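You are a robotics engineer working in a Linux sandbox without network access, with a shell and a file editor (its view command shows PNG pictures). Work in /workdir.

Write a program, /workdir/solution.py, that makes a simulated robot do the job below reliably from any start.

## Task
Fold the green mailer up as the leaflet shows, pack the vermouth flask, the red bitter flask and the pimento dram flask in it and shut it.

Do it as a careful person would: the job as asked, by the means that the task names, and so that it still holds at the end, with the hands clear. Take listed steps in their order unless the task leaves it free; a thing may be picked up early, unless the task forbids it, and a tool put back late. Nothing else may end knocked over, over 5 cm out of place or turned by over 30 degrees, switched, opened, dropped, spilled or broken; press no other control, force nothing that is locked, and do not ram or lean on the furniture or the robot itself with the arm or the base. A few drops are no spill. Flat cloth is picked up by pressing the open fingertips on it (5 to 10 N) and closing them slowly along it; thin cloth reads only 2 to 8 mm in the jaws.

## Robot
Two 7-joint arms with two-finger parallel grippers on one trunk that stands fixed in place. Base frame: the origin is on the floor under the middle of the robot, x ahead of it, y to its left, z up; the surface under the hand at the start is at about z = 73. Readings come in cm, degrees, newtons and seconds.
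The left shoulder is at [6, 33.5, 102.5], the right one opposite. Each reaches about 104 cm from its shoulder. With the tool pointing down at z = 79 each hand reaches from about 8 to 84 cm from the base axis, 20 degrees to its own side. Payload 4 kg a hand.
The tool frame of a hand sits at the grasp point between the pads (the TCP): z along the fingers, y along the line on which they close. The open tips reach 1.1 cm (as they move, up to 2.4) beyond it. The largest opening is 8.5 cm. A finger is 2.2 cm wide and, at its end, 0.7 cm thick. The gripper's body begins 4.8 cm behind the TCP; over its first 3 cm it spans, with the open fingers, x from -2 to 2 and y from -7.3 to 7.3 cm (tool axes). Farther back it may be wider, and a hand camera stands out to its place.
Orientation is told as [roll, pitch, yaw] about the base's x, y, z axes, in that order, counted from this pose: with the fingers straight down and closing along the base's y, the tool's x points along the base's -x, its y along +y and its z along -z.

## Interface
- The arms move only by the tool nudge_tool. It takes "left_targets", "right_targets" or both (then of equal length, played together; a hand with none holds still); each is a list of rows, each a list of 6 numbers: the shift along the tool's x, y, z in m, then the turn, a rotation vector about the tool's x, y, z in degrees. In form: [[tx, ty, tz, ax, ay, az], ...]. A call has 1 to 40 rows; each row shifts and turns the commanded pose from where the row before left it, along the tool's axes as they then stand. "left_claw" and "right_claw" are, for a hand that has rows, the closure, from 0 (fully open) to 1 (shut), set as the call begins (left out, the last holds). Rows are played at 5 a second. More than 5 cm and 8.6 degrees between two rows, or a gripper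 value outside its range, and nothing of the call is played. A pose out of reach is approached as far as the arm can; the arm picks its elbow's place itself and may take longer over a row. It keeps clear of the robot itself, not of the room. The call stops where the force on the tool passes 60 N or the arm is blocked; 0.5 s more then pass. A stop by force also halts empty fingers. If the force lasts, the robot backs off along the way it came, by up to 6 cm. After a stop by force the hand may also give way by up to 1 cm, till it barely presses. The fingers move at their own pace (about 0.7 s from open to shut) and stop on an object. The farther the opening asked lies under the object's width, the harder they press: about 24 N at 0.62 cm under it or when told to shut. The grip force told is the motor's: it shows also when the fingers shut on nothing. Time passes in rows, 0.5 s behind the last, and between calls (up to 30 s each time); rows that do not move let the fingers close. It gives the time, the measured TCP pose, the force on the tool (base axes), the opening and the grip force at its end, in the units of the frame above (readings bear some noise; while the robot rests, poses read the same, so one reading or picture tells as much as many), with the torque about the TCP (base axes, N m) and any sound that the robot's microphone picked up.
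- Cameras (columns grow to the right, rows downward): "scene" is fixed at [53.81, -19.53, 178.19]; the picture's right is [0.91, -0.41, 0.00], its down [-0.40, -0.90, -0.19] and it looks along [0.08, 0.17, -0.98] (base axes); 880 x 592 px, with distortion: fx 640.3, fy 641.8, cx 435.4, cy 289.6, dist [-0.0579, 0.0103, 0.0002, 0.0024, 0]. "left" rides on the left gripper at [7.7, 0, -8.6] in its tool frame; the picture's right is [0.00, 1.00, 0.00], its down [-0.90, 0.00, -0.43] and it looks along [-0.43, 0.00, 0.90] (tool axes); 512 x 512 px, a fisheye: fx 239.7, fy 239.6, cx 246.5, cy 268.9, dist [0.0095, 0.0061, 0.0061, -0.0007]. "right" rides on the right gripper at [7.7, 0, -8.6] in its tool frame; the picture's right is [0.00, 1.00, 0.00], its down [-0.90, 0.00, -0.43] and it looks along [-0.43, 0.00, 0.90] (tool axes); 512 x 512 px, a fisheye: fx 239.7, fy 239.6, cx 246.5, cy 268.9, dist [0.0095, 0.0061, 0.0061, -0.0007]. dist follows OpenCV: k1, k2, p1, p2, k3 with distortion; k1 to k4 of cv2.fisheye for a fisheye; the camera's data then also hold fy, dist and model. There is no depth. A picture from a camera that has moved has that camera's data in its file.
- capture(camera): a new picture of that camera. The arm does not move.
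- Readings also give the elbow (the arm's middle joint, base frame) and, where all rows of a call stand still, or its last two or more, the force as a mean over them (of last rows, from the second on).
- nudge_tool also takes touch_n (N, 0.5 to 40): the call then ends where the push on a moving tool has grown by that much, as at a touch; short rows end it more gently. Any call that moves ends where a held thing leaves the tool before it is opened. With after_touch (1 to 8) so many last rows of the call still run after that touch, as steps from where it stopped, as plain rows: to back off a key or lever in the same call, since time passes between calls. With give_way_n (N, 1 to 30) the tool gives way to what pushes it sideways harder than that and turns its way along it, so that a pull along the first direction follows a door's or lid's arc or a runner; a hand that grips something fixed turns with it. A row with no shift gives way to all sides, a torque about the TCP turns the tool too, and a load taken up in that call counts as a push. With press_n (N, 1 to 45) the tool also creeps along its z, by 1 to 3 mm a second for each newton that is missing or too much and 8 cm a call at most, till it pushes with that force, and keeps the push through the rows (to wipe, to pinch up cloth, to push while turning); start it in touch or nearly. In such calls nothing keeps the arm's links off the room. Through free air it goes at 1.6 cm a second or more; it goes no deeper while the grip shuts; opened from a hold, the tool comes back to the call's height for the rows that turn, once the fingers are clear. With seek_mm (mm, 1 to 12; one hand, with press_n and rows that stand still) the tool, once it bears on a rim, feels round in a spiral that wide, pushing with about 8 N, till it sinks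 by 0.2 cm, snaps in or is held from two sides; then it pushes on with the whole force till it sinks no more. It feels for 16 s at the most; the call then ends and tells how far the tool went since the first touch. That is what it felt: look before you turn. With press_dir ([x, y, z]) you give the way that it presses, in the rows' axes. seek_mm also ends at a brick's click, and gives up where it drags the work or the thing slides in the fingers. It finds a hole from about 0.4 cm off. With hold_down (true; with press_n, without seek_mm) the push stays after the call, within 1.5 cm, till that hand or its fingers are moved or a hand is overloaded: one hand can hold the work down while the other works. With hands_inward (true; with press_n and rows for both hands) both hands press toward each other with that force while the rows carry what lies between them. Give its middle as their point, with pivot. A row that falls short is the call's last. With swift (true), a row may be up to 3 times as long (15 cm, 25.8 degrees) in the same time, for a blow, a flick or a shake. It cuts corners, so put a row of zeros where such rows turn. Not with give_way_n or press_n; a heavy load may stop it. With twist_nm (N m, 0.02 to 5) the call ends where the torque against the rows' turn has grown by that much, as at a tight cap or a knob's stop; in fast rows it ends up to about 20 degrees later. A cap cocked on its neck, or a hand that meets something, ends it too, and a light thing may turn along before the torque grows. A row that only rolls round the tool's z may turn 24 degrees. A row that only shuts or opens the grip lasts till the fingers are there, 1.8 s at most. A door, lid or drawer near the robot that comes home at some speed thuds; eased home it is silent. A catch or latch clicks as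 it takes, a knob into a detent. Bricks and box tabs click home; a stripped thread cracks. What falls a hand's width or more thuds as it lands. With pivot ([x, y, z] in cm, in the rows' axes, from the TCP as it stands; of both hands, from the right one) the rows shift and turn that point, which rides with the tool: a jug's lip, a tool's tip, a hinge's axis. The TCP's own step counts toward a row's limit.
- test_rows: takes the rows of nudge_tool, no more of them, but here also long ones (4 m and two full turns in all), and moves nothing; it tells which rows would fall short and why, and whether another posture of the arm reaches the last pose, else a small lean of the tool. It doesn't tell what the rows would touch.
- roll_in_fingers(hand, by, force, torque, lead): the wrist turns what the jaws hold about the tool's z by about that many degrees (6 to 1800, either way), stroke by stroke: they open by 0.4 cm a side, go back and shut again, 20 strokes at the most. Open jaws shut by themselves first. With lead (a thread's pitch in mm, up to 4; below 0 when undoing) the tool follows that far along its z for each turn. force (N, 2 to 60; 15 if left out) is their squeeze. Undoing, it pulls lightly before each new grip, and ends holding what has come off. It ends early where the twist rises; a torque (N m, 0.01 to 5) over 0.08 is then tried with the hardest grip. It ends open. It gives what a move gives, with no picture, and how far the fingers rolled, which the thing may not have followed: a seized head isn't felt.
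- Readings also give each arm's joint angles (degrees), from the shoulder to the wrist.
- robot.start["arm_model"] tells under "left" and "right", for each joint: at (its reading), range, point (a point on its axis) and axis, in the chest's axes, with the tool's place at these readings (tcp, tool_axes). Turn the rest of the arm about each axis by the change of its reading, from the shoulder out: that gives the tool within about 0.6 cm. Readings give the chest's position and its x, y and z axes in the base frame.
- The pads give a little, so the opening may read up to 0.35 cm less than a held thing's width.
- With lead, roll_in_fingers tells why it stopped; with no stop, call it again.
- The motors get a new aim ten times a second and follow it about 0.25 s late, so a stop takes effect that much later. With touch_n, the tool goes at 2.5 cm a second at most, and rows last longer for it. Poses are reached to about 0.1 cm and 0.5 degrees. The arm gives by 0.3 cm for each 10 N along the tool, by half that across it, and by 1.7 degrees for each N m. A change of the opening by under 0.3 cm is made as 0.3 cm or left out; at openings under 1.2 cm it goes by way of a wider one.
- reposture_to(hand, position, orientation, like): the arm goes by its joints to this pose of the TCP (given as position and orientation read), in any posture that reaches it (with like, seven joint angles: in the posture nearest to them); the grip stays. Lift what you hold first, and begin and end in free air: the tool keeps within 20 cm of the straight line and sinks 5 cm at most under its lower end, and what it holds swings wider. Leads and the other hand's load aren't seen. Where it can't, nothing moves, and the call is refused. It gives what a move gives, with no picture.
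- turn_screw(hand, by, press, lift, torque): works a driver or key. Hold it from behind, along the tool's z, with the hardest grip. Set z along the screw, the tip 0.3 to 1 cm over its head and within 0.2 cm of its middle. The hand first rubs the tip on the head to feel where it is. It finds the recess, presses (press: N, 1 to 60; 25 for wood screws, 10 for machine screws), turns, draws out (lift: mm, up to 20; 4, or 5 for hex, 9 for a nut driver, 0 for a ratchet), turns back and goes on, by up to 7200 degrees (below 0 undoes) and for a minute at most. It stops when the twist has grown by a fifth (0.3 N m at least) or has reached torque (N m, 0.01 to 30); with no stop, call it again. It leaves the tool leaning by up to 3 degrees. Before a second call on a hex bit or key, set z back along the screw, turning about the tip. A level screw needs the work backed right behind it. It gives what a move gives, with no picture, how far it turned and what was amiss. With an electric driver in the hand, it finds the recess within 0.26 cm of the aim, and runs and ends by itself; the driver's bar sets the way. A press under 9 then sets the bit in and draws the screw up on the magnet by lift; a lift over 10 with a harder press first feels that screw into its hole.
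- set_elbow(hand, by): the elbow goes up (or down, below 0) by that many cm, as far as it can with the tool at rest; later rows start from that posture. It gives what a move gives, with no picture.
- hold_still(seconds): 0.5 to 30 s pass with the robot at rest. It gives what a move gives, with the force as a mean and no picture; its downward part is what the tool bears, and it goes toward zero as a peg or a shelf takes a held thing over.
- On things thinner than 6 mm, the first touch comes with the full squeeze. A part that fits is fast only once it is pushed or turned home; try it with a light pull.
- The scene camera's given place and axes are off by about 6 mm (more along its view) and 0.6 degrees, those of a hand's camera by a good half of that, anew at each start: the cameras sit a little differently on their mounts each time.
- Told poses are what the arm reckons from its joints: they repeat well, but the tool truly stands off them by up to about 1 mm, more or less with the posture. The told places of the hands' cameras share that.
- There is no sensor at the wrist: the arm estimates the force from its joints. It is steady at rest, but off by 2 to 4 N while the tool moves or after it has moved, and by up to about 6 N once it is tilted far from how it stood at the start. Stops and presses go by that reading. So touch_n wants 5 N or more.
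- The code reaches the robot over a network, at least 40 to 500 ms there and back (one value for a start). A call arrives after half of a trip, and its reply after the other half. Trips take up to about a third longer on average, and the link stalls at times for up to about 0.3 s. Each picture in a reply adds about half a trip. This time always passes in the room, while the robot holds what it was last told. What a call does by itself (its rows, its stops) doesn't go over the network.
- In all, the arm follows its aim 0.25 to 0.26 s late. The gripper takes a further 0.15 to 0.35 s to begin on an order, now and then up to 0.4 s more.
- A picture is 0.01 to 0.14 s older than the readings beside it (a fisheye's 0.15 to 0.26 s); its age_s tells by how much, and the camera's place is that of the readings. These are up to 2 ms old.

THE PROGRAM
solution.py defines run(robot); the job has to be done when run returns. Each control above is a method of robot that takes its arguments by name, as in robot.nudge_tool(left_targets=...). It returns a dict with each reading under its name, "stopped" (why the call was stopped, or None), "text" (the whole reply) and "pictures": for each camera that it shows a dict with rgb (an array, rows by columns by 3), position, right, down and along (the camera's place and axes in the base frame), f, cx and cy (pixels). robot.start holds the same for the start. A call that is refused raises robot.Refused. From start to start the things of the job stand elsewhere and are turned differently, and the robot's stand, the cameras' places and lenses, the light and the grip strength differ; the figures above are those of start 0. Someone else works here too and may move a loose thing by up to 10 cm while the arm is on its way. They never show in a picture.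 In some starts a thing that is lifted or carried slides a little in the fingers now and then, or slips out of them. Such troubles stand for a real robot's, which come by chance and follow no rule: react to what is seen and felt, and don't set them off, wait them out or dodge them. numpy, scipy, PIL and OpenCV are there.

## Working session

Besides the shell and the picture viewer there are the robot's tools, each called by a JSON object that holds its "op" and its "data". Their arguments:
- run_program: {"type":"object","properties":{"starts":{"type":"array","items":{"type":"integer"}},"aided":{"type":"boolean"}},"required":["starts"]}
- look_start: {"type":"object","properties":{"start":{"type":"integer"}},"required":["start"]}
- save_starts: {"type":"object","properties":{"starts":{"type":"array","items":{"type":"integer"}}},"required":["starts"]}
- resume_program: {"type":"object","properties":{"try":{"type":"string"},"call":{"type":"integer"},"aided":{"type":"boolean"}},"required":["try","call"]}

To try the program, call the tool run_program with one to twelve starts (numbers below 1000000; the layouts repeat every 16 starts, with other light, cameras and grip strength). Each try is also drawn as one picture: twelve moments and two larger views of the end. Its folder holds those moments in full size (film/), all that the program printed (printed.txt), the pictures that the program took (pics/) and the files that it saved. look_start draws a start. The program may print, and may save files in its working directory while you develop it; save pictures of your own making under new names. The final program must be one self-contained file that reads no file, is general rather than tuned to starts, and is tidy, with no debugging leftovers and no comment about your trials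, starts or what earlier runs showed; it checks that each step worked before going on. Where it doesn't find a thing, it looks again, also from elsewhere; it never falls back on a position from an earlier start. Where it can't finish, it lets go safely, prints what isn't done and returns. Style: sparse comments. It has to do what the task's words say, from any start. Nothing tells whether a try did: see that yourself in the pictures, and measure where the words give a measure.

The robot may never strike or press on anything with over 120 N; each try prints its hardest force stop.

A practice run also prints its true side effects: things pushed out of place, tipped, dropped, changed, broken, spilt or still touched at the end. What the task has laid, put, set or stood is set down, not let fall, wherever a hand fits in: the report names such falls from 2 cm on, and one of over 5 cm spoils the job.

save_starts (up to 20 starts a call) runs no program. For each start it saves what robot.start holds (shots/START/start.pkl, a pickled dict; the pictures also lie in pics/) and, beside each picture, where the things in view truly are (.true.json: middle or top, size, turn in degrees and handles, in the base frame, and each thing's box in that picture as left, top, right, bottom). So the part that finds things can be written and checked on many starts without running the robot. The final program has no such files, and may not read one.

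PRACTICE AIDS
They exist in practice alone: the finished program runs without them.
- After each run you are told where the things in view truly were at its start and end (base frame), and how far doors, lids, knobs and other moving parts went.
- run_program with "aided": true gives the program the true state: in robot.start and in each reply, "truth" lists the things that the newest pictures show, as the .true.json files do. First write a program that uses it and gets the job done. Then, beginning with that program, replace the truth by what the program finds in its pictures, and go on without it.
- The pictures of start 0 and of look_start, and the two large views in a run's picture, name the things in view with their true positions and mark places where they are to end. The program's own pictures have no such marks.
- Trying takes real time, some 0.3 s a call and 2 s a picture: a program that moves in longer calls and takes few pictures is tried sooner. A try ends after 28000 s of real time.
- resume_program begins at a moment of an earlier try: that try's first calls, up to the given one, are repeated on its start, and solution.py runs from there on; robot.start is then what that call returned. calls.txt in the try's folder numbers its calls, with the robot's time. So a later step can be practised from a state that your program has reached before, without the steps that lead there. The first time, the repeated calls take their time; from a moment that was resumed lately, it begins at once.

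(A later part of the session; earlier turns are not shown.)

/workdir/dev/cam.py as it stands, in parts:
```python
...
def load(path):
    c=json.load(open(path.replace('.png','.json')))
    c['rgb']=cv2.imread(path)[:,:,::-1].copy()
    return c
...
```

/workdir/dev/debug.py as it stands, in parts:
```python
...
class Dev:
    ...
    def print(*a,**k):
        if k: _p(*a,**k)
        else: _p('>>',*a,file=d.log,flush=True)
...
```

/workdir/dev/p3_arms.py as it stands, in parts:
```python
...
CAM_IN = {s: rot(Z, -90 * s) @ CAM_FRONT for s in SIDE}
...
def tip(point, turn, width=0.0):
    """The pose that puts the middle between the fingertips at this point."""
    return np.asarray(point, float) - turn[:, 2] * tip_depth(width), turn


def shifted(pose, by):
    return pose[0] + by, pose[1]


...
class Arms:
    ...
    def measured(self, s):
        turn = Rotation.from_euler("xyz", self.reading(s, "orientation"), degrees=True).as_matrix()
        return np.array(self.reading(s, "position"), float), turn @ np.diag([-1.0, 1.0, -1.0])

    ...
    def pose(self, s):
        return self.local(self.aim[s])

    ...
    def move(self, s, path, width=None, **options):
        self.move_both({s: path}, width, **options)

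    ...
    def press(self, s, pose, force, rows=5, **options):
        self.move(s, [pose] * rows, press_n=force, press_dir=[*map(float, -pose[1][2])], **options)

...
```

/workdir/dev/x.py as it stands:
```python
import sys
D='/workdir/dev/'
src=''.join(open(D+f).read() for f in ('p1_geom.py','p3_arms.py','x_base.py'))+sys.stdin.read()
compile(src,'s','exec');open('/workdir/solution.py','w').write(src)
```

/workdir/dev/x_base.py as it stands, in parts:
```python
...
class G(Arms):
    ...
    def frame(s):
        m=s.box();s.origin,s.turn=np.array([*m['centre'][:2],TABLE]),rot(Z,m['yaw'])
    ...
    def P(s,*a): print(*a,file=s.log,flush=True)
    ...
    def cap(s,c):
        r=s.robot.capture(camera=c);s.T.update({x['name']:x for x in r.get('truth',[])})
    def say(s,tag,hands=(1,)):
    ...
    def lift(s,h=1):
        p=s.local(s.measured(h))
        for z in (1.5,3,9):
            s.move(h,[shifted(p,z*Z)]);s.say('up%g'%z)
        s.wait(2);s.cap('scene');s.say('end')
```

{"op": "resume_program", "data": {"try": "029_start1", "call": 212, "aided": true}}

```text
start 1: the program ran to its end; ended at 469 s after 8 calls; force stops 0; side effects: none; picture: runs/037_start1/film.png
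truly, at the start (base frame, cm): green mailer middle [42.6, 16.0, 73.1], turned -94.0 degrees; vermouth flask middle [31.9, -9.3, 74.1], turned 152.0 degrees; green mailer inside top [43.0, 16.0, 73.3], turned -94.0 degrees; red bitter flask middle [57.6, -3.6, 74.1], turned 110.0 degrees; pimento dram flask middle [56.7, -16.8, 74.1], turned 165.0 degrees; green mailer right inner wall middle [41.4, -2.7, 73.1], turned to 0.0 degrees (shut 90.0, open 0.0); green mailer right wall top middle [41.6, 0.4, 73.1], turned to 0.0 degrees (shut 90.0, open 0.0); green mailer right back ear middle [50.3, 3.4, 73.1], turned to 0.0 degrees (shut 90.0, open 0.0); green mailer right lid wing middle [59.1, 4.2, 73.1], turned to 0.0 degrees (shut 90.0, open 0.0); green mailer right outer wall middle [41.8, 3.5, 73.1], turned to -0.0 degrees (shut 90.0, open 0.0); green mailer left outer wall middle [43.4, 28.6, 73.1], turned to -0.0 degrees (shut 90.0, open 0.0); green mailer left wall top middle [43.5, 31.7, 73.1], turned to 0.0 degrees (shut 90.0, open 0.0); green mailer left back ear middle [51.8, 27.6, 73.1], turned to 0.0 degrees (shut 90.0, open 0.0); green mailer left inner wall middle [43.7, 34.7, 73.1], turned to 0.0 degrees (shut 90.0, open 0.0); green mailer left front ear middle [34.8, 28.6, 73.1], turned to -0.0 degrees (shut 90.0, open 0.0); green mailer back wall middle [51.2, 15.5, 73.1], turned to -0.0 degrees (shut 90.0, open 0.0)
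truly, at the end (base frame, cm): green mailer middle [41.1, 16.5, 73.1], turned -92.0 degrees; vermouth flask middle [34.8, -10.5, 74.1], turned 152.0 degrees; red bitter flask middle [57.6, -3.6, 74.1], turned 110.0 degrees; pimento dram flask middle [56.7, -16.8, 74.1], turned 165.0 degrees; green mailer tuck flap middle [36.4, 16.6, 82.7], turned to 102.7 degrees (shut 90.0, open 0.0); green mailer lid middle [42.1, 16.5, 81.8], turned to 55.6 degrees (shut 90.0, open 0.0); green mailer right lid wing middle [40.6, 8.0, 80.2], turned to 93.8 degrees (shut 90.0, open 0.0); green mailer right wall top middle [40.8, 7.0, 78.6], turned to 93.5 degrees (shut 90.0, open 0.0); green mailer front wall middle [35.2, 16.7, 75.9], turned to 89.5 degrees (shut 90.0, open 0.0); green mailer left lid wing middle [41.1, 25.0, 80.2], turned to 97.6 degrees (shut 90.0, open 0.0); green mailer left wall top middle [41.4, 26.0, 78.6], turned to 93.1 degrees (shut 90.0, open 0.0); green mailer left outer wall middle [41.4, 26.4, 75.9], turned to 89.5 degrees (shut 90.0, open 0.0); green mailer right outer wall middle [40.8, 6.7, 75.9], turned to 89.5 degrees (shut 90.0, open 0.0); green mailer left inner wall middle [41.4, 25.7, 75.9], turned to 86.2 degrees (shut 90.0, open 0.0); green mailer back wall middle [46.9, 16.4, 75.9], turned to 91.2 degrees (shut 90.0, open 0.0); leaflet middle [82.9, 14.4, 86.3], turned -93.0 degrees
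truly, parts that move: green mailer right inner wall turns from 90 (shut) to 0 (open) degrees: 0 at the start, 0 to 85.7 on the way, 85.7 at the end; green mailer right wall top turns from 90 (shut) to 0 (open) degrees: 0 at the start, 0 to 93.5 on the way, 93.5 at the end; green mailer right back ear turns from 90 (shut) to 0 (open) degrees: 0 at the start, 0 to 0 on the way, 0 at the end; green mailer right lid wing turns from 90 (shut) to 0 (open) degrees: 0 at the start, 0 to 93.8 on the way, 93.8 at the end; green mailer right outer wall turns from 90 (shut) to 0 (open) degrees: -0 at the start, -0 to 89.5 on the way, 89.5 at the end; green mailer left outer wall turns from 90 (shut) to 0 (open) degrees: -0 at the start, -0 to 89.5 on the way, 89.5 at the end; green mailer left wall top turns from 90 (shut) to 0 (open) degrees: 0 at the start, 0 to 93.1 on the way, 93.1 at the end; green mailer left back ear turns from 90 (shut) to 0 (open) degrees: 0 at the start, 0 to 0 on the way, 0 at the end
```

```bash
cd /workdir; cat runs/037_start1/log.txt
```

```text
start t=457.7 r 1.9,-3.8,7.9 f0,-1,8 w5.0 | box 0.0,0.0 y-91 F=89.4 B=91.4 L=91.5 T=102.7 lw=97.6 rw=93.8 
press t=460.3 r 1.8,-3.9,7.2 f4,1,24 w5.2 | box -0.2,-0.5 y-91 F=89.6 B=91.4 L=91.5 T=102.6 lw=97.6 rw=93.8 
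up1.5 t=463.5 r 1.8,-3.9,8.7 f-1,0,0 w5.1 | box -0.1,-0.5 y-91 F=89.6 B=91.3 L=90.5 T=102.6 lw=97.6 rw=93.8 
up3 t=464.5 r 1.8,-3.9,10.2 f-2,1,0 w5.2 | box -0.1,-0.7 y-91 F=89.5 B=91.3 L=72.9 T=102.6 lw=97.6 rw=93.8 
up9 t=465.6 r 1.8,-3.9,16.2 f0,-0,-1 w5.1 | box 0.1,-0.9 y-92 F=89.5 B=91.2 L=55.6 T=102.7 lw=97.6 rw=93.8 
end t=468.4 r 1.8,-3.9,16.1 f1,-0,0 w5.1 | box 0.1,-0.9 y-92 F=89.5 B=91.2 L=55.6 T=102.7 lw=97.6 rw=93.8 
```

```bash
cd /workdir; python3 dev/x.py <<'E'
def run(robot):
    g=G(robot);g.say('start')
    g.move(1,[shifted(g.pose(1),-0.3*Z)]*8,press_n=25);g.say('press')
    g.move(1,[shifted(g.pose(1),-0.3*Z)]*8,press_n=42);g.cap('right');g.cap('scene');g.say('press')
    g.P({k:v['now'] for k,v in g.T.items() if 'now' in v})
    g.lift()
    g.cap('right')
    g.P({k:v['now'] for k,v in g.T.items() if 'now' in v})
E
```

```text
(no output)
```

{"op": "resume_program", "data": {"try": "029_start1", "call": 212, "aided": true}}

```text
start 1: the program ran to its end; ended at 469 s after 11 calls; force stops 0; side effects: none; picture: runs/038_start1/film.png
truly, at the start (base frame, cm): green mailer middle [42.6, 16.0, 73.1], turned -94.0 degrees; vermouth flask middle [31.9, -9.3, 74.1], turned 152.0 degrees; green mailer inside top [43.0, 16.0, 73.3], turned -94.0 degrees; red bitter flask middle [57.6, -3.6, 74.1], turned 110.0 degrees; pimento dram flask middle [56.7, -16.8, 74.1], turned 165.0 degrees; green mailer right inner wall middle [41.4, -2.7, 73.1], turned to 0.0 degrees (shut 90.0, open 0.0); green mailer right wall top middle [41.6, 0.4, 73.1], turned to 0.0 degrees (shut 90.0, open 0.0); green mailer right back ear middle [50.3, 3.4, 73.1], turned to 0.0 degrees (shut 90.0, open 0.0); green mailer right lid wing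 middle [59.1, 4.2, 73.1], turned to 0.0 degrees (shut 90.0, open 0.0); green mailer right outer wall middle [41.8, 3.5, 73.1], turned to -0.0 degrees (shut 90.0, open 0.0); green mailer left outer wall middle [43.4, 28.6, 73.1], turned to -0.0 degrees (shut 90.0, open 0.0); green mailer left wall top middle [43.5, 31.7, 73.1], turned to 0.0 degrees (shut 90.0, open 0.0); green mailer left back ear middle [51.8, 27.6, 73.1], turned to 0.0 degrees (shut 90.0, open 0.0); green mailer left inner wall middle [43.7, 34.7, 73.1], turned to 0.0 degrees (shut 90.0, open 0.0); green mailer left front ear middle [34.8, 28.6, 73.1], turned to -0.0 degrees (shut 90.0, open 0.0); green mailer back wall middle [51.2, 15.5, 73.1], turned to -0.0 degrees (shut 90.0, open 0.0)
truly, at the end (base frame, cm): vermouth flask middle [34.8, -10.5, 74.1], turned 152.0 degrees; red bitter flask middle [57.6, -3.6, 74.1], turned 110.0 degrees; pimento dram flask middle [56.7, -16.8, 74.1], turned 165.0 degrees; green mailer lid middle [42.9, 17.1, 78.4], turned to 90.9 degrees (shut 90.0, open 0.0); green mailer front wall middle [36.9, 17.2, 75.9], turned to 89.5 degrees (shut 90.0, open 0.0); green mailer tuck flap middle [37.8, 17.2, 75.9], turned to 102.7 degrees (shut 90.0, open 0.0); green mailer right wall top middle [42.7, 7.6, 78.6], turned to 93.5 degrees (shut 90.0, open 0.0); green mailer left wall top middle [43.0, 26.6, 78.6], turned to 93.1 degrees (shut 90.0, open 0.0); green mailer right lid wing middle [42.7, 8.6, 76.4], turned to 93.8 degrees (shut 90.0, open 0.0); green mailer left outer wall middle [43.0, 27.0, 75.9], turned to 89.5 degrees (shut 90.0, open 0.0); green mailer right inner wall middle [42.7, 8.0, 75.9], turned to 85.7 degrees (shut 90.0, open 0.0); green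 mailer left inner wall middle [43.0, 26.3, 75.9], turned to 86.2 degrees (shut 90.0, open 0.0); green mailer right outer wall middle [42.7, 7.3, 75.9], turned to 89.5 degrees (shut 90.0, open 0.0); green mailer left lid wing middle [42.9, 25.6, 76.4], turned to 97.6 degrees (shut 90.0, open 0.0); green mailer back wall middle [48.7, 17.0, 75.9], turned to 91.4 degrees (shut 90.0, open 0.0)
truly, parts that move: green mailer right inner wall turns from 90 (shut) to 0 (open) degrees: 0 at the start, 0 to 85.7 on the way, 85.7 at the end; green mailer right wall top turns from 90 (shut) to 0 (open) degrees: 0 at the start, 0 to 93.5 on the way, 93.5 at the end; green mailer right back ear turns from 90 (shut) to 0 (open) degrees: 0 at the start, 0 to 0 on the way, 0 at the end; green mailer right lid wing turns from 90 (shut) to 0 (open) degrees: 0 at the start, 0 to 93.8 on the way, 93.8 at the end; green mailer right outer wall turns from 90 (shut) to 0 (open) degrees: -0 at the start, -0 to 89.5 on the way, 89.5 at the end; green mailer left outer wall turns from 90 (shut) to 0 (open) degrees: -0 at the start, -0 to 89.5 on the way, 89.5 at the end; green mailer left wall top turns from 90 (shut) to 0 (open) degrees: 0 at the start, 0 to 93.1 on the way, 93.1 at the end; green mailer left back ear turns from 90 (shut) to 0 (open) degrees: 0 at the start, 0 to 0 on the way, 0 at the end
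```

```bash
cd /workdir; cat runs/038_start1/log.txt | sed 's/green mailer //g'
```

```text
start t=457.7 r 1.9,-3.8,7.9 f0,-1,8 w5.0 | box 0.0,0.0 y-91 F=89.4 B=91.4 L=91.5 T=102.7 lw=97.6 rw=93.8 
press t=460.3 r 1.8,-3.9,7.2 f5,1,25 w5.2 | box -0.2,-0.5 y-91 F=89.6 B=91.4 L=91.5 T=102.6 lw=97.6 rw=93.8 
press t=461.8 r 1.7,-4.6,6.9 f1,1,3 w5.1 | box -0.6,0.7 y-91 F=89.5 B=91.4 L=91.5 T=102.7 lw=97.6 rw=93.8 stopped in row 4 (right hand):
{'lid': 91.5, 'tuck flap': 102.7, 'front wall': 89.5, 'right wall top': 93.5, 'right lid wing': 93.8, 'right inner wall': 85.7, 'right outer wall': 89.5, 'back wall': 91.4, 'left lid wing': 97.6, 'left wall top': 93.1, 'left inner wall': 86.2, 'left outer wall': 89.5, 'left front ear': 89.5}
up1.5 t=463.4 r 1.7,-4.6,8.2 f2,0,-1 w5.0 | box -0.6,0.8 y-91 F=89.5 B=91.4 L=90.9 T=102.7 lw=97.6 rw=93.8 
up3 t=464.3 r 1.7,-4.7,9.8 f-1,1,-0 w5.0 | box -0.6,0.8 y-91 F=89.5 B=91.4 L=90.9 T=102.7 lw=97.6 rw=93.8 
up9 t=465.4 r 1.7,-4.6,15.8 f-0,1,0 w5.0 | box -0.6,0.8 y-91 F=89.5 B=91.4 L=90.9 T=102.7 lw=97.6 rw=93.8 
end t=468.1 r 1.7,-4.6,15.8 f0,1,0 w5.0 | box -0.6,0.8 y-91 F=89.5 B=91.4 L=90.9 T=102.7 lw=97.6 rw=93.8 
{'lid': 90.9, 'tuck flap': 102.7, 'front wall': 89.5, 'right wall top': 93.5, 'right lid wing': 93.8, 'right inner wall': 85.7, 'right outer wall': 89.5, 'back wall': 91.4, 'left lid wing': 97.6, 'left wall top': 93.1, 'left inner wall': 86.2, 'left outer wall': 89.5, 'left front ear': 89.5}
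```

```bash
cd /workdir; cat > /tmp/e.py <<'E'
def run(robot):
    g=G(robot);g.say('start')
    T=CAM_IN[1]
    g.move(1,[shifted(g.pose(1),0.8*Z)])
    g.move(1,[tip((2,-1.3-w/2,6.6),T,w) for w in (4,2,0,0)],0);g.say('closed')
    for y,f in ((-3.5,15),(-3.5,30),(-3.5,45),(-4.8,15),(-4.8,30),(-4.8,45),(0,45),(4,45)):
        g.move(1,[tip((0,y,7.0),T),tip((0,y,5.7),T)])
        g.press(1,g.pose(1),f,rows=8);g.say('press %g %g'%(y,f))
        g.aim[1]=g.measured(1)
        g.move(1,[tip((0,y,7.0),T)]*3);g.aim[1]=g.measured(1);g.cap('right');g.say('  up')
        if g.T['green mailer lid']['now']>89: break
        g.cap('scene');g.frame()
    g.lift()
E
python3 dev/x.py < /tmp/e.py
```

```text
(no output)
```

{"op": "resume_program", "data": {"try": "029_start1", "call": 212, "aided": true}}

```text
start 1: the program ran to its end; ended at 478 s after 17 calls; force stops 0; side effects: none; picture: runs/039_start1/film.png
truly, at the start (base frame, cm): green mailer middle [42.6, 16.0, 73.1], turned -94.0 degrees; vermouth flask middle [31.9, -9.3, 74.1], turned 152.0 degrees; green mailer inside top [43.0, 16.0, 73.3], turned -94.0 degrees; red bitter flask middle [57.6, -3.6, 74.1], turned 110.0 degrees; pimento dram flask middle [56.7, -16.8, 74.1], turned 165.0 degrees; green mailer right inner wall middle [41.4, -2.7, 73.1], turned to 0.0 degrees (shut 90.0, open 0.0); green mailer right wall top middle [41.6, 0.4, 73.1], turned to 0.0 degrees (shut 90.0, open 0.0); green mailer right back ear middle [50.3, 3.4, 73.1], turned to 0.0 degrees (shut 90.0, open 0.0); green mailer right lid wing middle [59.1, 4.2, 73.1], turned to 0.0 degrees (shut 90.0, open 0.0); green mailer right outer wall middle [41.8, 3.5, 73.1], turned to -0.0 degrees (shut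 90.0, open 0.0); green mailer left outer wall middle [43.4, 28.6, 73.1], turned to -0.0 degrees (shut 90.0, open 0.0); green mailer left wall top middle [43.5, 31.7, 73.1], turned to 0.0 degrees (shut 90.0, open 0.0); green mailer left back ear middle [51.8, 27.6, 73.1], turned to 0.0 degrees (shut 90.0, open 0.0); green mailer left inner wall middle [43.7, 34.7, 73.1], turned to 0.0 degrees (shut 90.0, open 0.0); green mailer left front ear middle [34.8, 28.6, 73.1], turned to -0.0 degrees (shut 90.0, open 0.0); green mailer back wall middle [51.2, 15.5, 73.1], turned to -0.0 degrees (shut 90.0, open 0.0)
truly, at the end (base frame, cm): green mailer middle [42.4, 17.2, 73.1], turned -91.0 degrees; vermouth flask middle [34.8, -10.5, 74.1], turned 152.0 degrees; red bitter flask middle [57.6, -3.6, 74.1], turned 110.0 degrees; green mailer tuck flap middle [37.6, 17.3, 82.5], turned to 102.7 degrees (shut 90.0, open 0.0); green mailer lid middle [43.3, 17.2, 81.7], turned to 56.5 degrees (shut 90.0, open 0.0); green mailer right lid wing middle [41.9, 8.6, 80.1], turned to 93.8 degrees (shut 90.0, open 0.0); green mailer left lid wing middle [42.3, 25.6, 80.1], turned to 97.6 degrees (shut 90.0, open 0.0); green mailer left wall top middle [42.6, 26.7, 78.6], turned to 93.1 degrees (shut 90.0, open 0.0); green mailer front wall middle [36.4, 17.3, 75.9], turned to 89.4 degrees (shut 90.0, open 0.0); green mailer right wall top middle [42.2, 7.7, 78.6], turned to 93.5 degrees (shut 90.0, open 0.0); green mailer left outer wall middle [42.6, 27.0, 75.9], turned to 89.5 degrees (shut 90.0, open 0.0); green mailer left inner wall middle [42.6, 26.3, 75.9], turned to 86.2 degrees (shut 90.0, open 0.0); green mailer back wall middle [48.2, 17.1, 75.9], turned to 91.3 degrees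 (shut 90.0, open 0.0); green mailer right outer wall middle [42.2, 7.3, 75.9], turned to 89.5 degrees (shut 90.0, open 0.0); leaflet middle [82.9, 14.4, 86.3], turned -93.0 degrees
truly, parts that move: green mailer right inner wall turns from 90 (shut) to 0 (open) degrees: 0 at the start, 0 to 85.7 on the way, 85.7 at the end; green mailer right wall top turns from 90 (shut) to 0 (open) degrees: 0 at the start, 0 to 93.5 on the way, 93.5 at the end; green mailer right back ear turns from 90 (shut) to 0 (open) degrees: 0 at the start, 0 to 0 on the way, 0 at the end; green mailer right lid wing turns from 90 (shut) to 0 (open) degrees: 0 at the start, 0 to 93.8 on the way, 93.8 at the end; green mailer right outer wall turns from 90 (shut) to 0 (open) degrees: -0 at the start, -0 to 89.5 on the way, 89.5 at the end; green mailer left outer wall turns from 90 (shut) to 0 (open) degrees: -0 at the start, -0 to 89.5 on the way, 89.5 at the end; green mailer left wall top turns from 90 (shut) to 0 (open) degrees: 0 at the start, 0 to 93.1 on the way, 93.1 at the end; green mailer left back ear turns from 90 (shut) to 0 (open) degrees: 0 at the start, 0 to 0 on the way, 0 at the end
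```

```bash
cd /workdir; cat runs/039_start1/log.txt | sed 's/green mailer //g'
```

```text
start t=457.7 r 1.9,-3.8,7.9 f0,-1,8 w5.0 | box 0.0,0.0 y-91 F=89.4 B=91.4 L=91.5 T=102.7 lw=97.6 rw=93.8 
closed t=460.6 r 2.0,-1.3,8.7 f-2,-1,1 w0.0 | box 0.0,1.3 y-91 F=89.4 B=91.4 L=85.2 T=102.6 lw=97.6 rw=93.8 
press -3.5 15 t=464.1 r -0.0,-3.6,7.7 f5,-3,15 w0.0 | box -0.5,0.5 y-91 F=89.4 B=91.4 L=91.5 T=102.6 lw=97.6 rw=93.8 
  up t=465.4 r 0.1,-3.5,8.5 f1,-1,-2 w0.0 | box -0.5,0.6 y-91 F=89.4 B=91.4 L=86.6 T=102.6 lw=97.6 rw=93.8 
press -3.5 30 t=470.2 r 0.0,-3.6,7.7 f9,-6,30 w0.0 | box 0.0,0.0 y-91 F=89.4 B=91.5 L=91.5 T=102.6 lw=97.6 rw=93.8 
  up t=471.5 r -0.0,-3.5,7.8 f0,-1,4 w0.0 | box -0.1,-0.0 y-91 F=89.4 B=91.4 L=91.5 T=102.5 lw=97.6 rw=93.8 
up1.5 t=472.8 r 0.1,-3.5,9.2 f-1,0,0 w0.0 | box -0.1,-0.0 y-91 F=89.4 B=91.4 L=83 T=102.5 lw=97.6 rw=93.8 
up3 t=473.7 r 0.1,-3.4,10.7 f-0,-0,0 w0.0 | box -0.1,-0.2 y-91 F=89.4 B=91.4 L=73.6 T=102.5 lw=97.6 rw=93.8 
up9 t=474.8 r 0.0,-3.4,16.7 f0,0,-1 w0.0 | box -0.1,-0.2 y-91 F=89.4 B=91.3 L=56.5 T=102.7 lw=97.6 rw=93.8 
end t=477.5 r 0.0,-3.4,16.7 f0,0,-0 w0.0 | box -0.1,-0.2 y-91 F=89.4 B=91.3 L=56.5 T=102.7 lw=97.6 rw=93.8 
```

```bash
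cd /workdir; cat > /tmp/e.py <<'E'
def run(robot):
    g=G(robot);g.say('start')
    T=CAM_IN[1]
    g.move(1,[shifted(g.pose(1),0.8*Z)])
    g.move(1,[tip((2,-1.3-w/2,6.6),T,w) for w in (4,2,0,0)],0);g.cap('scene');g.frame();g.say('closed')
    for y,f in ((-3.5,45),(-4.8,15),(-4.8,30),(-4.8,45),(0,45),(4,45)):
        g.move(1,[tip((0,y,7.0),T),tip((0,y,5.7),T)])
        g.press(1,g.pose(1),f,rows=8);g.say('press %g %g'%(y,f))
        for _ in range(2):
            g.aim[1]=g.measured(1)
            g.move(1,[tip((0,y,7.0),T)]*3)
        g.aim[1]=g.measured(1);g.cap('right');g.say('  up')
        if g.T['green mailer lid']['now']>89: break
        g.cap('scene');g.frame()
    g.lift()
E
python3 dev/x.py < /tmp/e.py
```

```text
(no output)
```

{"op": "resume_program", "data": {"try": "029_start1", "call": 212, "aided": true}}

```text
start 1: the program ran to its end; ended at 500 s after 38 calls; force stops 0; side effects: none; picture: runs/040_start1/film.png
truly, at the start (base frame, cm): green mailer middle [42.6, 16.0, 73.1], turned -94.0 degrees; vermouth flask middle [31.9, -9.3, 74.1], turned 152.0 degrees; green mailer inside top [43.0, 16.0, 73.3], turned -94.0 degrees; red bitter flask middle [57.6, -3.6, 74.1], turned 110.0 degrees; pimento dram flask middle [56.7, -16.8, 74.1], turned 165.0 degrees; green mailer right inner wall middle [41.4, -2.7, 73.1], turned to 0.0 degrees (shut 90.0, open 0.0); green mailer right wall top middle [41.6, 0.4, 73.1], turned to 0.0 degrees (shut 90.0, open 0.0); green mailer right back ear middle [50.3, 3.4, 73.1], turned to 0.0 degrees (shut 90.0, open 0.0); green mailer right lid wing middle [59.1, 4.2, 73.1], turned to 0.0 degrees (shut 90.0, open 0.0); green mailer right outer wall middle [41.8, 3.5, 73.1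], turned to -0.0 degrees (shut 90.0, open 0.0); green mailer left outer wall middle [43.4, 28.6, 73.1], turned to -0.0 degrees (shut 90.0, open 0.0); green mailer left wall top middle [43.5, 31.7, 73.1], turned to 0.0 degrees (shut 90.0, open 0.0); green mailer left back ear middle [51.8, 27.6, 73.1], turned to 0.0 degrees (shut 90.0, open 0.0); green mailer left inner wall middle [43.7, 34.7, 73.1], turned to 0.0 degrees (shut 90.0, open 0.0); green mailer left front ear middle [34.8, 28.6, 73.1], turned to -0.0 degrees (shut 90.0, open 0.0); green mailer back wall middle [51.2, 15.5, 73.1], turned to -0.0 degrees (shut 90.0, open 0.0)
truly, at the end (base frame, cm): green mailer middle [41.2, 17.9, 73.1], turned -90.0 degrees; vermouth flask middle [34.8, -10.5, 74.1], turned 152.0 degrees; red bitter flask middle [57.6, -3.6, 74.1], turned 110.0 degrees; pimento dram flask middle [56.7, -16.8, 74.1], turned 165.0 degrees; green mailer lid middle [42.0, 17.9, 81.7], turned to 57.0 degrees (shut 90.0, open 0.0); green mailer tuck flap middle [36.4, 17.9, 82.4], turned to 102.7 degrees (shut 90.0, open 0.0); green mailer left wall top middle [41.2, 27.4, 78.6], turned to 93.1 degrees (shut 90.0, open 0.0); green mailer left lid wing middle [40.9, 26.3, 80.0], turned to 97.6 degrees (shut 90.0, open 0.0); green mailer right lid wing middle [40.8, 9.3, 80.0], turned to 93.7 degrees (shut 90.0, open 0.0); green mailer left outer wall middle [41.2, 27.7, 75.9], turned to 89.5 degrees (shut 90.0, open 0.0); green mailer right wall top middle [41.1, 8.4, 78.6], turned to 93.5 degrees (shut 90.0, open 0.0); green mailer left inner wall middle [41.2, 27.0, 75.9], turned to 86.2 degrees (shut 90.0, open 0.0); green mailer back wall middle [47.0, 17.9, 75.9], turned to 91.3 degrees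 (shut 90.0, open 0.0); green mailer front wall middle [35.2, 17.9, 75.9], turned to 89.4 degrees (shut 90.0, open 0.0); green mailer right outer wall middle [41.1, 8.0, 75.9], turned to 89.5 degrees (shut 90.0, open 0.0); leaflet middle [82.9, 14.4, 86.3], turned -93.0 degrees
truly, parts that move: green mailer right inner wall turns from 90 (shut) to 0 (open) degrees: 0 at the start, 0 to 85.7 on the way, 85.7 at the end; green mailer right wall top turns from 90 (shut) to 0 (open) degrees: 0 at the start, 0 to 93.5 on the way, 93.5 at the end; green mailer right back ear turns from 90 (shut) to 0 (open) degrees: 0 at the start, 0 to 0 on the way, 0 at the end; green mailer right lid wing turns from 90 (shut) to 0 (open) degrees: 0 at the start, 0 to 93.8 on the way, 93.7 at the end; green mailer right outer wall turns from 90 (shut) to 0 (open) degrees: -0 at the start, -0 to 89.5 on the way, 89.5 at the end; green mailer left outer wall turns from 90 (shut) to 0 (open) degrees: -0 at the start, -0 to 89.5 on the way, 89.5 at the end; green mailer left wall top turns from 90 (shut) to 0 (open) degrees: 0 at the start, 0 to 93.1 on the way, 93.1 at the end; green mailer left back ear turns from 90 (shut) to 0 (open) degrees: 0 at the start, 0 to 0 on the way, 0 at the end
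```

```bash
cd /workdir; cat runs/040_start1/log.txt | sed 's/green mailer //g'
```

```text
start t=457.7 r 1.9,-3.8,7.9 f0,-1,8 w5.0 | box 0.0,0.0 y-91 F=89.4 B=91.4 L=91.5 T=102.7 lw=97.6 rw=93.8 
closed t=460.6 r 1.9,-2.7,8.7 f-2,-1,1 w0.0 | box 0.0,0.0 y-91 F=89.4 B=91.4 L=85.2 T=102.6 lw=97.6 rw=93.8 
press -3.5 45 t=464.4 r -0.0,-3.6,7.7 f14,-8,46 w0.0 | box -0.8,-0.4 y-91 F=89.4 B=91.5 L=91.5 T=102.6 lw=97.6 rw=93.8 
  up t=467.0 r 0.1,-3.5,8.3 f0,-0,-0 w0.0 | box -0.7,-0.3 y-91 F=89.4 B=91.4 L=88 T=102.6 lw=97.6 rw=93.8 
press -4.8 15 t=471.1 r 0.0,-4.8,7.7 f2,-2,15 w0.0 | box -0.2,-0.6 y-92 F=89.4 B=91.4 L=91.5 T=102.6 lw=97.6 rw=93.8 
  up t=473.7 r -0.0,-4.7,9.4 f-1,-0,0 w0.0 | box -0.2,-0.6 y-92 F=89.4 B=91.4 L=82.1 T=102.5 lw=97.6 rw=93.8 
press -4.8 30 t=477.8 r 0.0,-4.8,7.7 f10,-6,30 w0.0 | box -0.2,-0.6 y-91 F=89.4 B=91.5 L=91.5 T=102.5 lw=97.6 rw=93.8 
  up t=480.4 r -0.1,-4.8,9.3 f-1,1,1 w0.0 | box -0.3,-0.6 y-91 F=89.4 B=91.4 L=82.7 T=102.5 lw=97.6 rw=93.8 
press -4.8 45 t=484.5 r 0.1,-4.8,7.6 f16,-8,45 w0.0 | box -0.1,-0.5 y-91 F=89.4 B=91.5 L=91.5 T=102.5 lw=97.6 rw=93.8 
  up t=487.1 r 0.0,-4.9,8.4 f1,-1,-1 w0.0 | box -0.2,-0.4 y-91 F=89.4 B=91.4 L=87.8 T=102.5 lw=97.6 rw=93.8 
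press 0 45 t=491.4 r -0.0,0.0,7.8 f16,-10,46 w0.0 | box -0.0,0.3 y-91 F=89.4 B=91.5 L=91.5 T=102.5 lw=97.6 rw=93.8 
  up t=494.0 r -0.0,-0.1,8.1 f-1,-0,0 w0.0 | box 0.1,0.2 y-91 F=89.4 B=91.4 L=89.9 T=102.5 lw=97.6 rw=93.8 
up1.5 t=495.3 r -0.0,-0.1,9.6 f-2,2,-0 w0.0 | box 0.0,0.0 y-91 F=89.4 B=91.3 L=75.9 T=102.5 lw=97.6 rw=93.8 
up3 t=496.2 r 0.0,-0.1,11.2 f-2,0,-1 w0.0 | box 0.0,-0.2 y-90 F=89.4 B=91.3 L=62.7 T=102.7 lw=97.6 rw=93.7 
up9 t=497.3 r -0.0,-0.1,17.2 f1,-1,-2 w0.0 | box 0.0,-0.2 y-90 F=89.4 B=91.3 L=57 T=102.7 lw=97.6 rw=93.7 
end t=500.0 r 0.0,-0.1,17.1 f1,-1,-1 w0.0 | box 0.0,-0.2 y-90 F=89.4 B=91.3 L=57 T=102.7 lw=97.6 rw=93.7 
```

```bash
cd /workdir
for k in 2 14; do awk '/step 7/{f=1} /step 11/{f=0} f' runs/034_start$k/log.txt | grep -E "step|spread|>>|set_down|fold_tuck|fold_wing" | cut -c1-170 | head -64; done
```

```text
==== step 7 from call 298 [-80, 86, -111, 114, 48, 70, 151] [-47, 55, -88, 128, 59, 22, 114]
>> {}
315 set_down:944 r -3.9,-0.0,4.3 f1,-1,-2 w4.0 g26 | V(47.8,17.6,74.5 y-102 t1) TOUCH
316 set_down:944 r -3.9,-0.0,4.2 f3,-2,0 w4.0 g26 |  TOUCH
317 set_down:952 r -3.9,-0.0,4.2 f1,-1,-1 w4.7 |  
318 set_down:953 r -3.9,-0.2,14.2 f2,-1,-2 w4.7 |  
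>> {'vermouth': np.float64(-3.946594911906147)}
334 set_down:944 r 3.7,-0.4,3.2 f-0,-1,-0 w4.0 g26 | R(45.7,10.3,74.4 y-102 t0) TOUCH
335 set_down:952 r 3.7,-0.4,3.2 f0,-0,-1 w4.7 |  
336 set_down:953 r 3.8,-0.5,13.2 f0,2,-1 w4.7 |  
>> {'vermouth': np.float64(-3.946218053394071), 'red bitter': np.float64(3.6658428435845845)}
339 spread:1010 r -0.1,-0.4,5.8 f1,-2,-2 w0.0 |  
340 spread:1011 r -0.1,-0.4,3.2 f2,-0,-1 w0.0 |  
341 spread:1012 r -0.1,-0.4,3.2 f2,-0,-1 w5.0 | V(48.2,19.6,74.4 y-101 t0) R(45.3,8.3,74.4 y-104 t0) 
342 spread:1013 r -0.1,-0.5,13.1 f0,-0,-0 w5.0 |  
>> {'vermouth': np.float64(-6.134190557996452), 'red bitter': np.float64(5.729629306561943)}
358 set_down:944 r -0.2,-0.1,3.4 f2,-1,-0 w4.0 g26 | P(46.7,14.1,74.4 y-102 t0) TOUCH
359 set_down:952 r -0.2,-0.1,3.4 f1,-1,-1 w4.7 |  
360 set_down:953 r -0.2,-0.1,13.3 f0,0,-2 w4.7 |  
>> {'vermouth': np.float64(-6.134476852477401), 'red bitter': np.float64(5.7315382912135595), 'pimento dram': np.float64(-0.3226024059666367)}
==== step 8 from call 363 [-80, 86, -111, 114, 48, 70, 151] [-49, 53, -89, 128, 55, 21, 117]
369 fold_wing:1268 l -14.0,9.2,11.2 f-1,-1,2 w0.0 |  
370 fold_wing:1270 l -8.2,4.3,11.2 f-2,-2,0 w0.0 | L=-4 lw=168 
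371 fold_wing:1271 |  
372 fold_wing:1272 l -19.2,-9.6,22.7 f-0,0,1 w0.0 | L=-2 lw=98 
==== step 9 from call 377 [-77, 92, -120, 114, 53, 78, 143] [-48, 53, -89, 128, 56, 21, 116]
383 fold_wing:1268 r 14.1,9.2,11.2 f1,-1,-2 w0.0 |  
384 fold_wing:1270 r 8.2,4.3,11.2 f1,-2,-0 w0.0 | L=-4 rw=162 
385 fold_wing:1271 |  
386 fold_wing:1272 r 23.3,-0.4,22.7 f1,-2,-2 w0.0 | L=-1 rw=95 
==== step 10 from call 391 [-77, 91, -118, 114, 52, 76, 143] [-48, 53, -90, 128, 56, 22, 116]
397 fold_tuck:1296 r 7.7,6.4,20.9 f0,0,-2 w5.1 |  
398 fold_tuck:1298 r 7.7,6.4,20.8 f-1,-0,-1 w0.3 g21 |  
399 fold_tuck:1299 r 7.5,2.5,15.3 f-5,-9,1 w0.8 g26 | L=18 T=94 box(48.3,13.6,73.1 y-94 t0) V(49.3,19.8,74.4 y-93 t0) R(48.2,8.0,74.4 y-95 t0) P(48.7,14.1,74.4 y-93 t0) 
400 fold_tuck:1300 |  
401 fold_tuck:1301 r 7.6,2.8,18.0 f-6,-0,-2 w0.3 g21 | L=9 T=67 box(47.8,13.5,73.2 y-96 t0) R(47.4,7.8,74.4 y-97 t0) P(48.3,13.9,74.4 y-96 t0) 
402 fold_tuck:1302 r 7.7,2.8,18.0 f0,-0,-1 w2.1 | T=58 
403 fold_tuck:1303 r 20.3,2.8,18.1 f-0,-1,-3 w2.1 | T=54 
404 fold_tuck:1304 r 2.0,4.5,22.3 f2,0,0 w3.8 |  
405 fold_tuck:1306 r 1.9,5.1,15.9 f2,-3,2 w3.8 | T=135 
406 fold_tuck:1307 r 1.9,5.8,15.7 f2,-2,3 w2.6 | T=149 
407 fold_tuck:1308 r 2.0,6.1,15.6 f3,-1,2 w1.0 g22 | T=172 V(49.0,19.6,74.4 y-96 t0) 
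408 fold_tuck:1309 |  
409 fold_tuck:1310 r 2.0,2.2,15.8 f1,1,0 w8.5 | T=103 
410 fold_tuck:1311 r 23.3,-0.4,22.6 f1,-0,-2 w8.5 |  
==== step 7 from call 286 [-87, 85, -109, 112, 42, 73, 160] [-39, 44, -79, 130, 52, 9, 114]
>> {}
304 set_down:944 r -3.8,-0.0,3.4 f-1,1,-0 w4.0 g38 | V(42.7,21.7,74.4 y-84 t0) TOUCH
305 set_down:952 r -3.8,-0.0,3.4 f-1,1,-1 w4.7 |  
306 set_down:953 r -3.8,-0.0,13.3 f-2,2,-2 w4.7 |  
>> {'vermouth': np.float64(-3.8635522234564346)}
322 set_down:944 r 3.8,-0.0,3.4 f-1,0,0 w4.0 g38 | R(43.5,14.0,74.4 y-84 t0) TOUCH
323 set_down:952 r 3.8,-0.0,3.4 f-1,0,-1 w4.7 |  
324 set_down:953 r 3.9,-0.1,13.5 f-1,1,-1 w4.7 |  
>> {'vermouth': np.float64(-3.875276698599603), 'red bitter': np.float64(3.865990507807927)}
327 spread:1010 r 0.1,-0.4,5.8 f-1,1,-1 w0.0 |  
328 spread:1011 r 0.1,-0.4,3.1 f-1,1,-1 w0.0 |  
329 spread:1012 r 0.1,-0.4,3.2 f-1,1,-1 w5.0 | V(42.5,23.6,74.4 y-84 t0) R(43.6,11.9,74.4 y-85 t0) 
330 spread:1013 r 0.0,-0.5,13.2 f-1,1,-1 w5.0 |  
>> {'vermouth': np.float64(-5.878000987951103), 'red bitter': np.float64(6.018013863201839)}
347 set_down:944 r 0.1,0.1,3.3 f-2,-1,3 w4.0 g37 | P(43.1,17.7,74.4 y-85 t0) TOUCH
348 set_down:952 r 0.1,0.2,3.3 f-2,0,2 w4.7 |  
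349 set_down:953 r 0.0,0.1,13.3 f-0,2,-2 w4.7 |  
>> {'vermouth': np.float64(-5.878310869500541), 'red bitter': np.float64(5.893322184464273), 'pimento dram': np.float64(0.11948431969391664)}
==== step 8 from call 352 [-87, 85, -109, 112, 42, 73, 160] [-41, 48, -87, 130, 68, 16, 97]
358 fold_wing:1268 l -14.1,9.3,11.1 f-1,1,-2 w0.0 |  
359 fold_wing:1270 l -8.1,4.3,11.1 f-1,1,-1 w0.0 | L=-4 lw=167 
360 fold_wing:1271 |  
361 fold_wing:1272 l -21.2,-1.3,22.7 f-0,2,-2 w0.0 | L=-2 lw=98 
==== step 9 from call 366 [-87, 83, -109, 112, 42, 73, 160] [-41, 48, -86, 130, 68, 16, 98]
372 fold_wing:1268 r 14.1,9.2,10.9 f-2,1,1 w0.0 |  
373 fold_wing:1270 r 8.3,4.2,11.1 f0,-0,4 w0.0 | rw=163 
374 fold_wing:1271 |  
375 fold_wing:1272 r 21.9,-5.6,22.7 f-2,2,0 w0.0 | rw=97 
==== step 10 from call 380 [-88, 82, -108, 112, 40, 71, 161] [-41, 48, -86, 130, 68, 16, 98]
386 fold_tuck:1296 r 7.7,6.5,20.7 f-1,-0,2 w5.1 |  
387 fold_tuck:1298 r 7.7,6.5,20.8 f-0,-1,2 w0.3 g33 |  
388 fold_tuck:1299 r 7.3,2.3,15.1 f-5,-8,4 w0.6 g36 | L=21 T=95 box(44.4,18.1,73.1 y-76 t0) V(43.5,24.1,74.4 y-75 t0) R(46.4,12.6,74.4 y-77 t0) P(45.0,18.4,74.4 y-76 t0) 
389 fold_tuck:1300 |  
390 fold_tuck:1301 r 7.5,2.8,18.0 f-10,1,1 w0.3 g32 | L=10 T=66 box(44.0,17.7,73.1 y-78 t0) V(43.4,23.8,74.4 y-78 t0) R(45.7,12.2,74.4 y-79 t0) P(44.6,18.0,74.4 y-79 t0) 
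391 fold_tuck:1302 r 7.6,2.8,18.0 f-4,0,1 w2.1 | T=56 
392 fold_tuck:1303 r 20.4,2.8,18.1 f-5,2,2 w2.1 |  
393 fold_tuck:1304 r 2.0,4.7,22.3 f-0,2,-3 w3.8 |  
394 fold_tuck:1306 r 2.0,5.1,15.7 f-2,-2,2 w3.8 | T=135 
395 fold_tuck:1307 r 2.0,5.7,15.6 f-4,-1,3 w2.5 | T=151 
396 fold_tuck:1308 r 2.2,6.1,15.5 f1,-1,5 w0.9 g36 | L=7 T=172 box(43.6,17.7,73.2 y-80 t0) R(45.2,12.1,74.4 y-81 t0) P(44.2,17.9,74.4 y-80 t0) 
397 fold_tuck:1309 |  
398 fold_tuck:1310 r 2.0,2.3,15.8 f-0,2,-3 w8.5 | T=103 
399 fold_tuck:1311 r 21.9,-5.7,22.8 f-2,2,1 w8.5 |  
```

```bash
cd /workdir; for k in 3 4; do grep -nE "reach|FAILED|site|reposture|>>" runs/034_start$k/log.txt | cut -c1-330 | head -12; done; python3 - <<'E'
import pickle
st=pickle.load(open('shots/3/start.pkl','rb'))
for j in st['arm_model']['left']['joints'] if isinstance(st['arm_model']['left'],dict) and 'joints' in st['arm_model']['left'] else [st['arm_model']['left']]: print(j)
E
cat dev/reach.py | head -50
```

```text
58:76 calibrate:711 l -18.3,3.3,23.0 f-3,-1,0 w0.0 r 18.0,4.0,23.1 f1,-1,3 w0.0 |   left hand out of reach, approached as far as the arm can: row 13 (row 13: joint 6, 7 at its end (1 is at the shoulder); short by 0.7 cm and 7.0 degrees)
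59:79 calibrate:711 l -18.4,3.1,23.0 f-3,-0,1 w0.0 r 17.9,3.6,23.3 f-0,-0,3 w0.0 |   left hand out of reach, approached as far as the arm can: row 1 (row 1: joint 6, 7 at its end (1 is at the shoulder); short by 0.4 cm and 7.0 degrees)
61:==== FAILED Failed('the left hand fell short') 
65:83 withdraw:749 l -18.9,2.9,23.9 f-1,-1,2 w0.0 |   left hand out of reach, approached as far as the arm can: row 1 (row 1: joint 6, 7 at its end (1 is at the shoulder); short by 2.4 cm and 0.0 degrees)
66:84 withdraw:753 l -19.0,2.8,24.2 f-2,-1,1 w0.0 |   left hand out of reach, approached as far as the arm can: row 1 (row 1: joint 6, 7 at its end (1 is at the shoulder); short by 0.7 cm and 0.0 degrees)
28:>> pimento dram flask: the flask is not in the jaws
80:104 calibrate:711 l -18.4,3.6,23.0 f-1,-1,1 w0.0 r 18.1,4.0,23.3 f-1,1,0 w0.0 |   left hand out of reach, approached as far as the arm can: row 14 (row 14: joint 6, 7 at its end (1 is at the shoulder); short by 0.4 cm and 8.0 degrees)
81:107 calibrate:711 l -18.4,3.5,23.0 f-0,-1,0 w0.0 r 17.9,3.5,23.3 f-1,1,-1 w0.0 |   left hand out of reach, approached as far as the arm can: row 1 (row 1: joint 6, 7 at its end (1 is at the shoulder); short by 0.4 cm and 7.0 degrees)
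83:==== FAILED Failed('the left hand fell short') 
87:111 withdraw:749 l -18.9,3.4,24.0 f-1,1,0 w0.0 |   left hand out of reach, approached as far as the arm can: row 1 (row 1: joint 6, 7 at its end (1 is at the shoulder); short by 2.4 cm and 0.0 degrees)
88:112 withdraw:753 l -19.0,3.2,24.2 f-1,-1,0 w0.0 |   left hand out of reach, approached as far as the arm can: row 1 (row 1: joint 6, 7 at its end (1 is at the shoulder); short by 0.8 cm and 1.0 degrees)
{'at': [17.32, 34.49, 37.83, 79.6, -21.28, 73.08, -158.27], 'range': [[-175.0, 175.0], [-126.0, 126.0], [-175.0, 175.0], [2.0, 145.0], [-175.0, 175.0], [-117.0, 117.0], [-175.0, 175.0]], 'point': [[6.0, 33.0, -12.84], [6.16, 33.51, 0.0], [17.72, 30.58, 17.34], [29.25, 26.45, 34.46], [47.93, 33.27, 28.17], [57.35, 37.02, 25.09], [57.35, 37.0, 8.34]], 'axis': [[0.0, 0.0, -1.0], [0.2977, 0.9547, 0.0], [0.5406, -0.1686, 0.8242], [-0.2476, 0.9045, 0.3473], [0.8884, 0.355, -0.2911], [-0.371, 0.9286, 0.0002], [-0.0002, 0.0001, -1.0]], 'slides': [False, False, False, False, False, False, False], 'tcp': [57.35, 37.01, -5.86], 'tool_axes': [[-1.0, -0.0008, 0.0002], [-0.0008, 1.0, 0.0001], [-0.0002, 0.0001, -1.0]]}
import sys,pickle,numpy as np,os
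src=open('/workdir/dev/mock.py').read().split("r=R(int")[0];exec(src)
A=G['Arms'];W={-1:[],1:[]};f0=A.fill_in;cur=[0]
def fill(self,s,path,step):
    P=f0(self,s,path,step)
    f=sys._getframe(1)
    while f.f_locals.get('self').__class__.__name__=='Arms' or f.f_code.co_name in('<dictcomp>','rest','haul'): f=f.f_back
    if cur[0] not in(0,7):
        for p in P:
            q=self.local(p);W[s].append((*(q[0]-31*q[1][:,2]),f.f_code.co_name))
    return P
A.fill_in=fill
r=R(1);G['N0']=0;d=G['Dev'](r);job=d.job=J(d);J.keep_in_place=lambda *a:None
job.survey();job.adopt({**job.box,**job.site})
for s in(-1,1): job.rest_upright(s)
for i,st in enumerate(job.steps()):
    cur[0]=i
    if i not in(0,7): st()
for yaw in(-110,-100,-90,-80):
    print('yaw',yaw,' cols x=',list(range(33,58,3)))
    for y in range(3,28,3):
        o='%3d '%y
        for x in range(33,58,3):
            O,T=G['frame_of'](dict(x=x,y=y,yaw=yaw));m=[]
            for s in W:
                D=np.linalg.norm(O+np.array([w[:3] for w in W[s]])@T.T-G['SHOULDER'][s],axis=1)
                m+=[(D.min()-25,'n'+'lr'[s>0]+W[s][D.argmin()][3][:1]+W[s][D.argmin()][3][5:8]),(71-D.max(),'f'+'lr'[s>0]+W[s][D.argmax()][3][:1]+W[s][D.argmax()][3][5:8])]
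            o+='%4.0f %-7s'%min(m)
        print(o)
```

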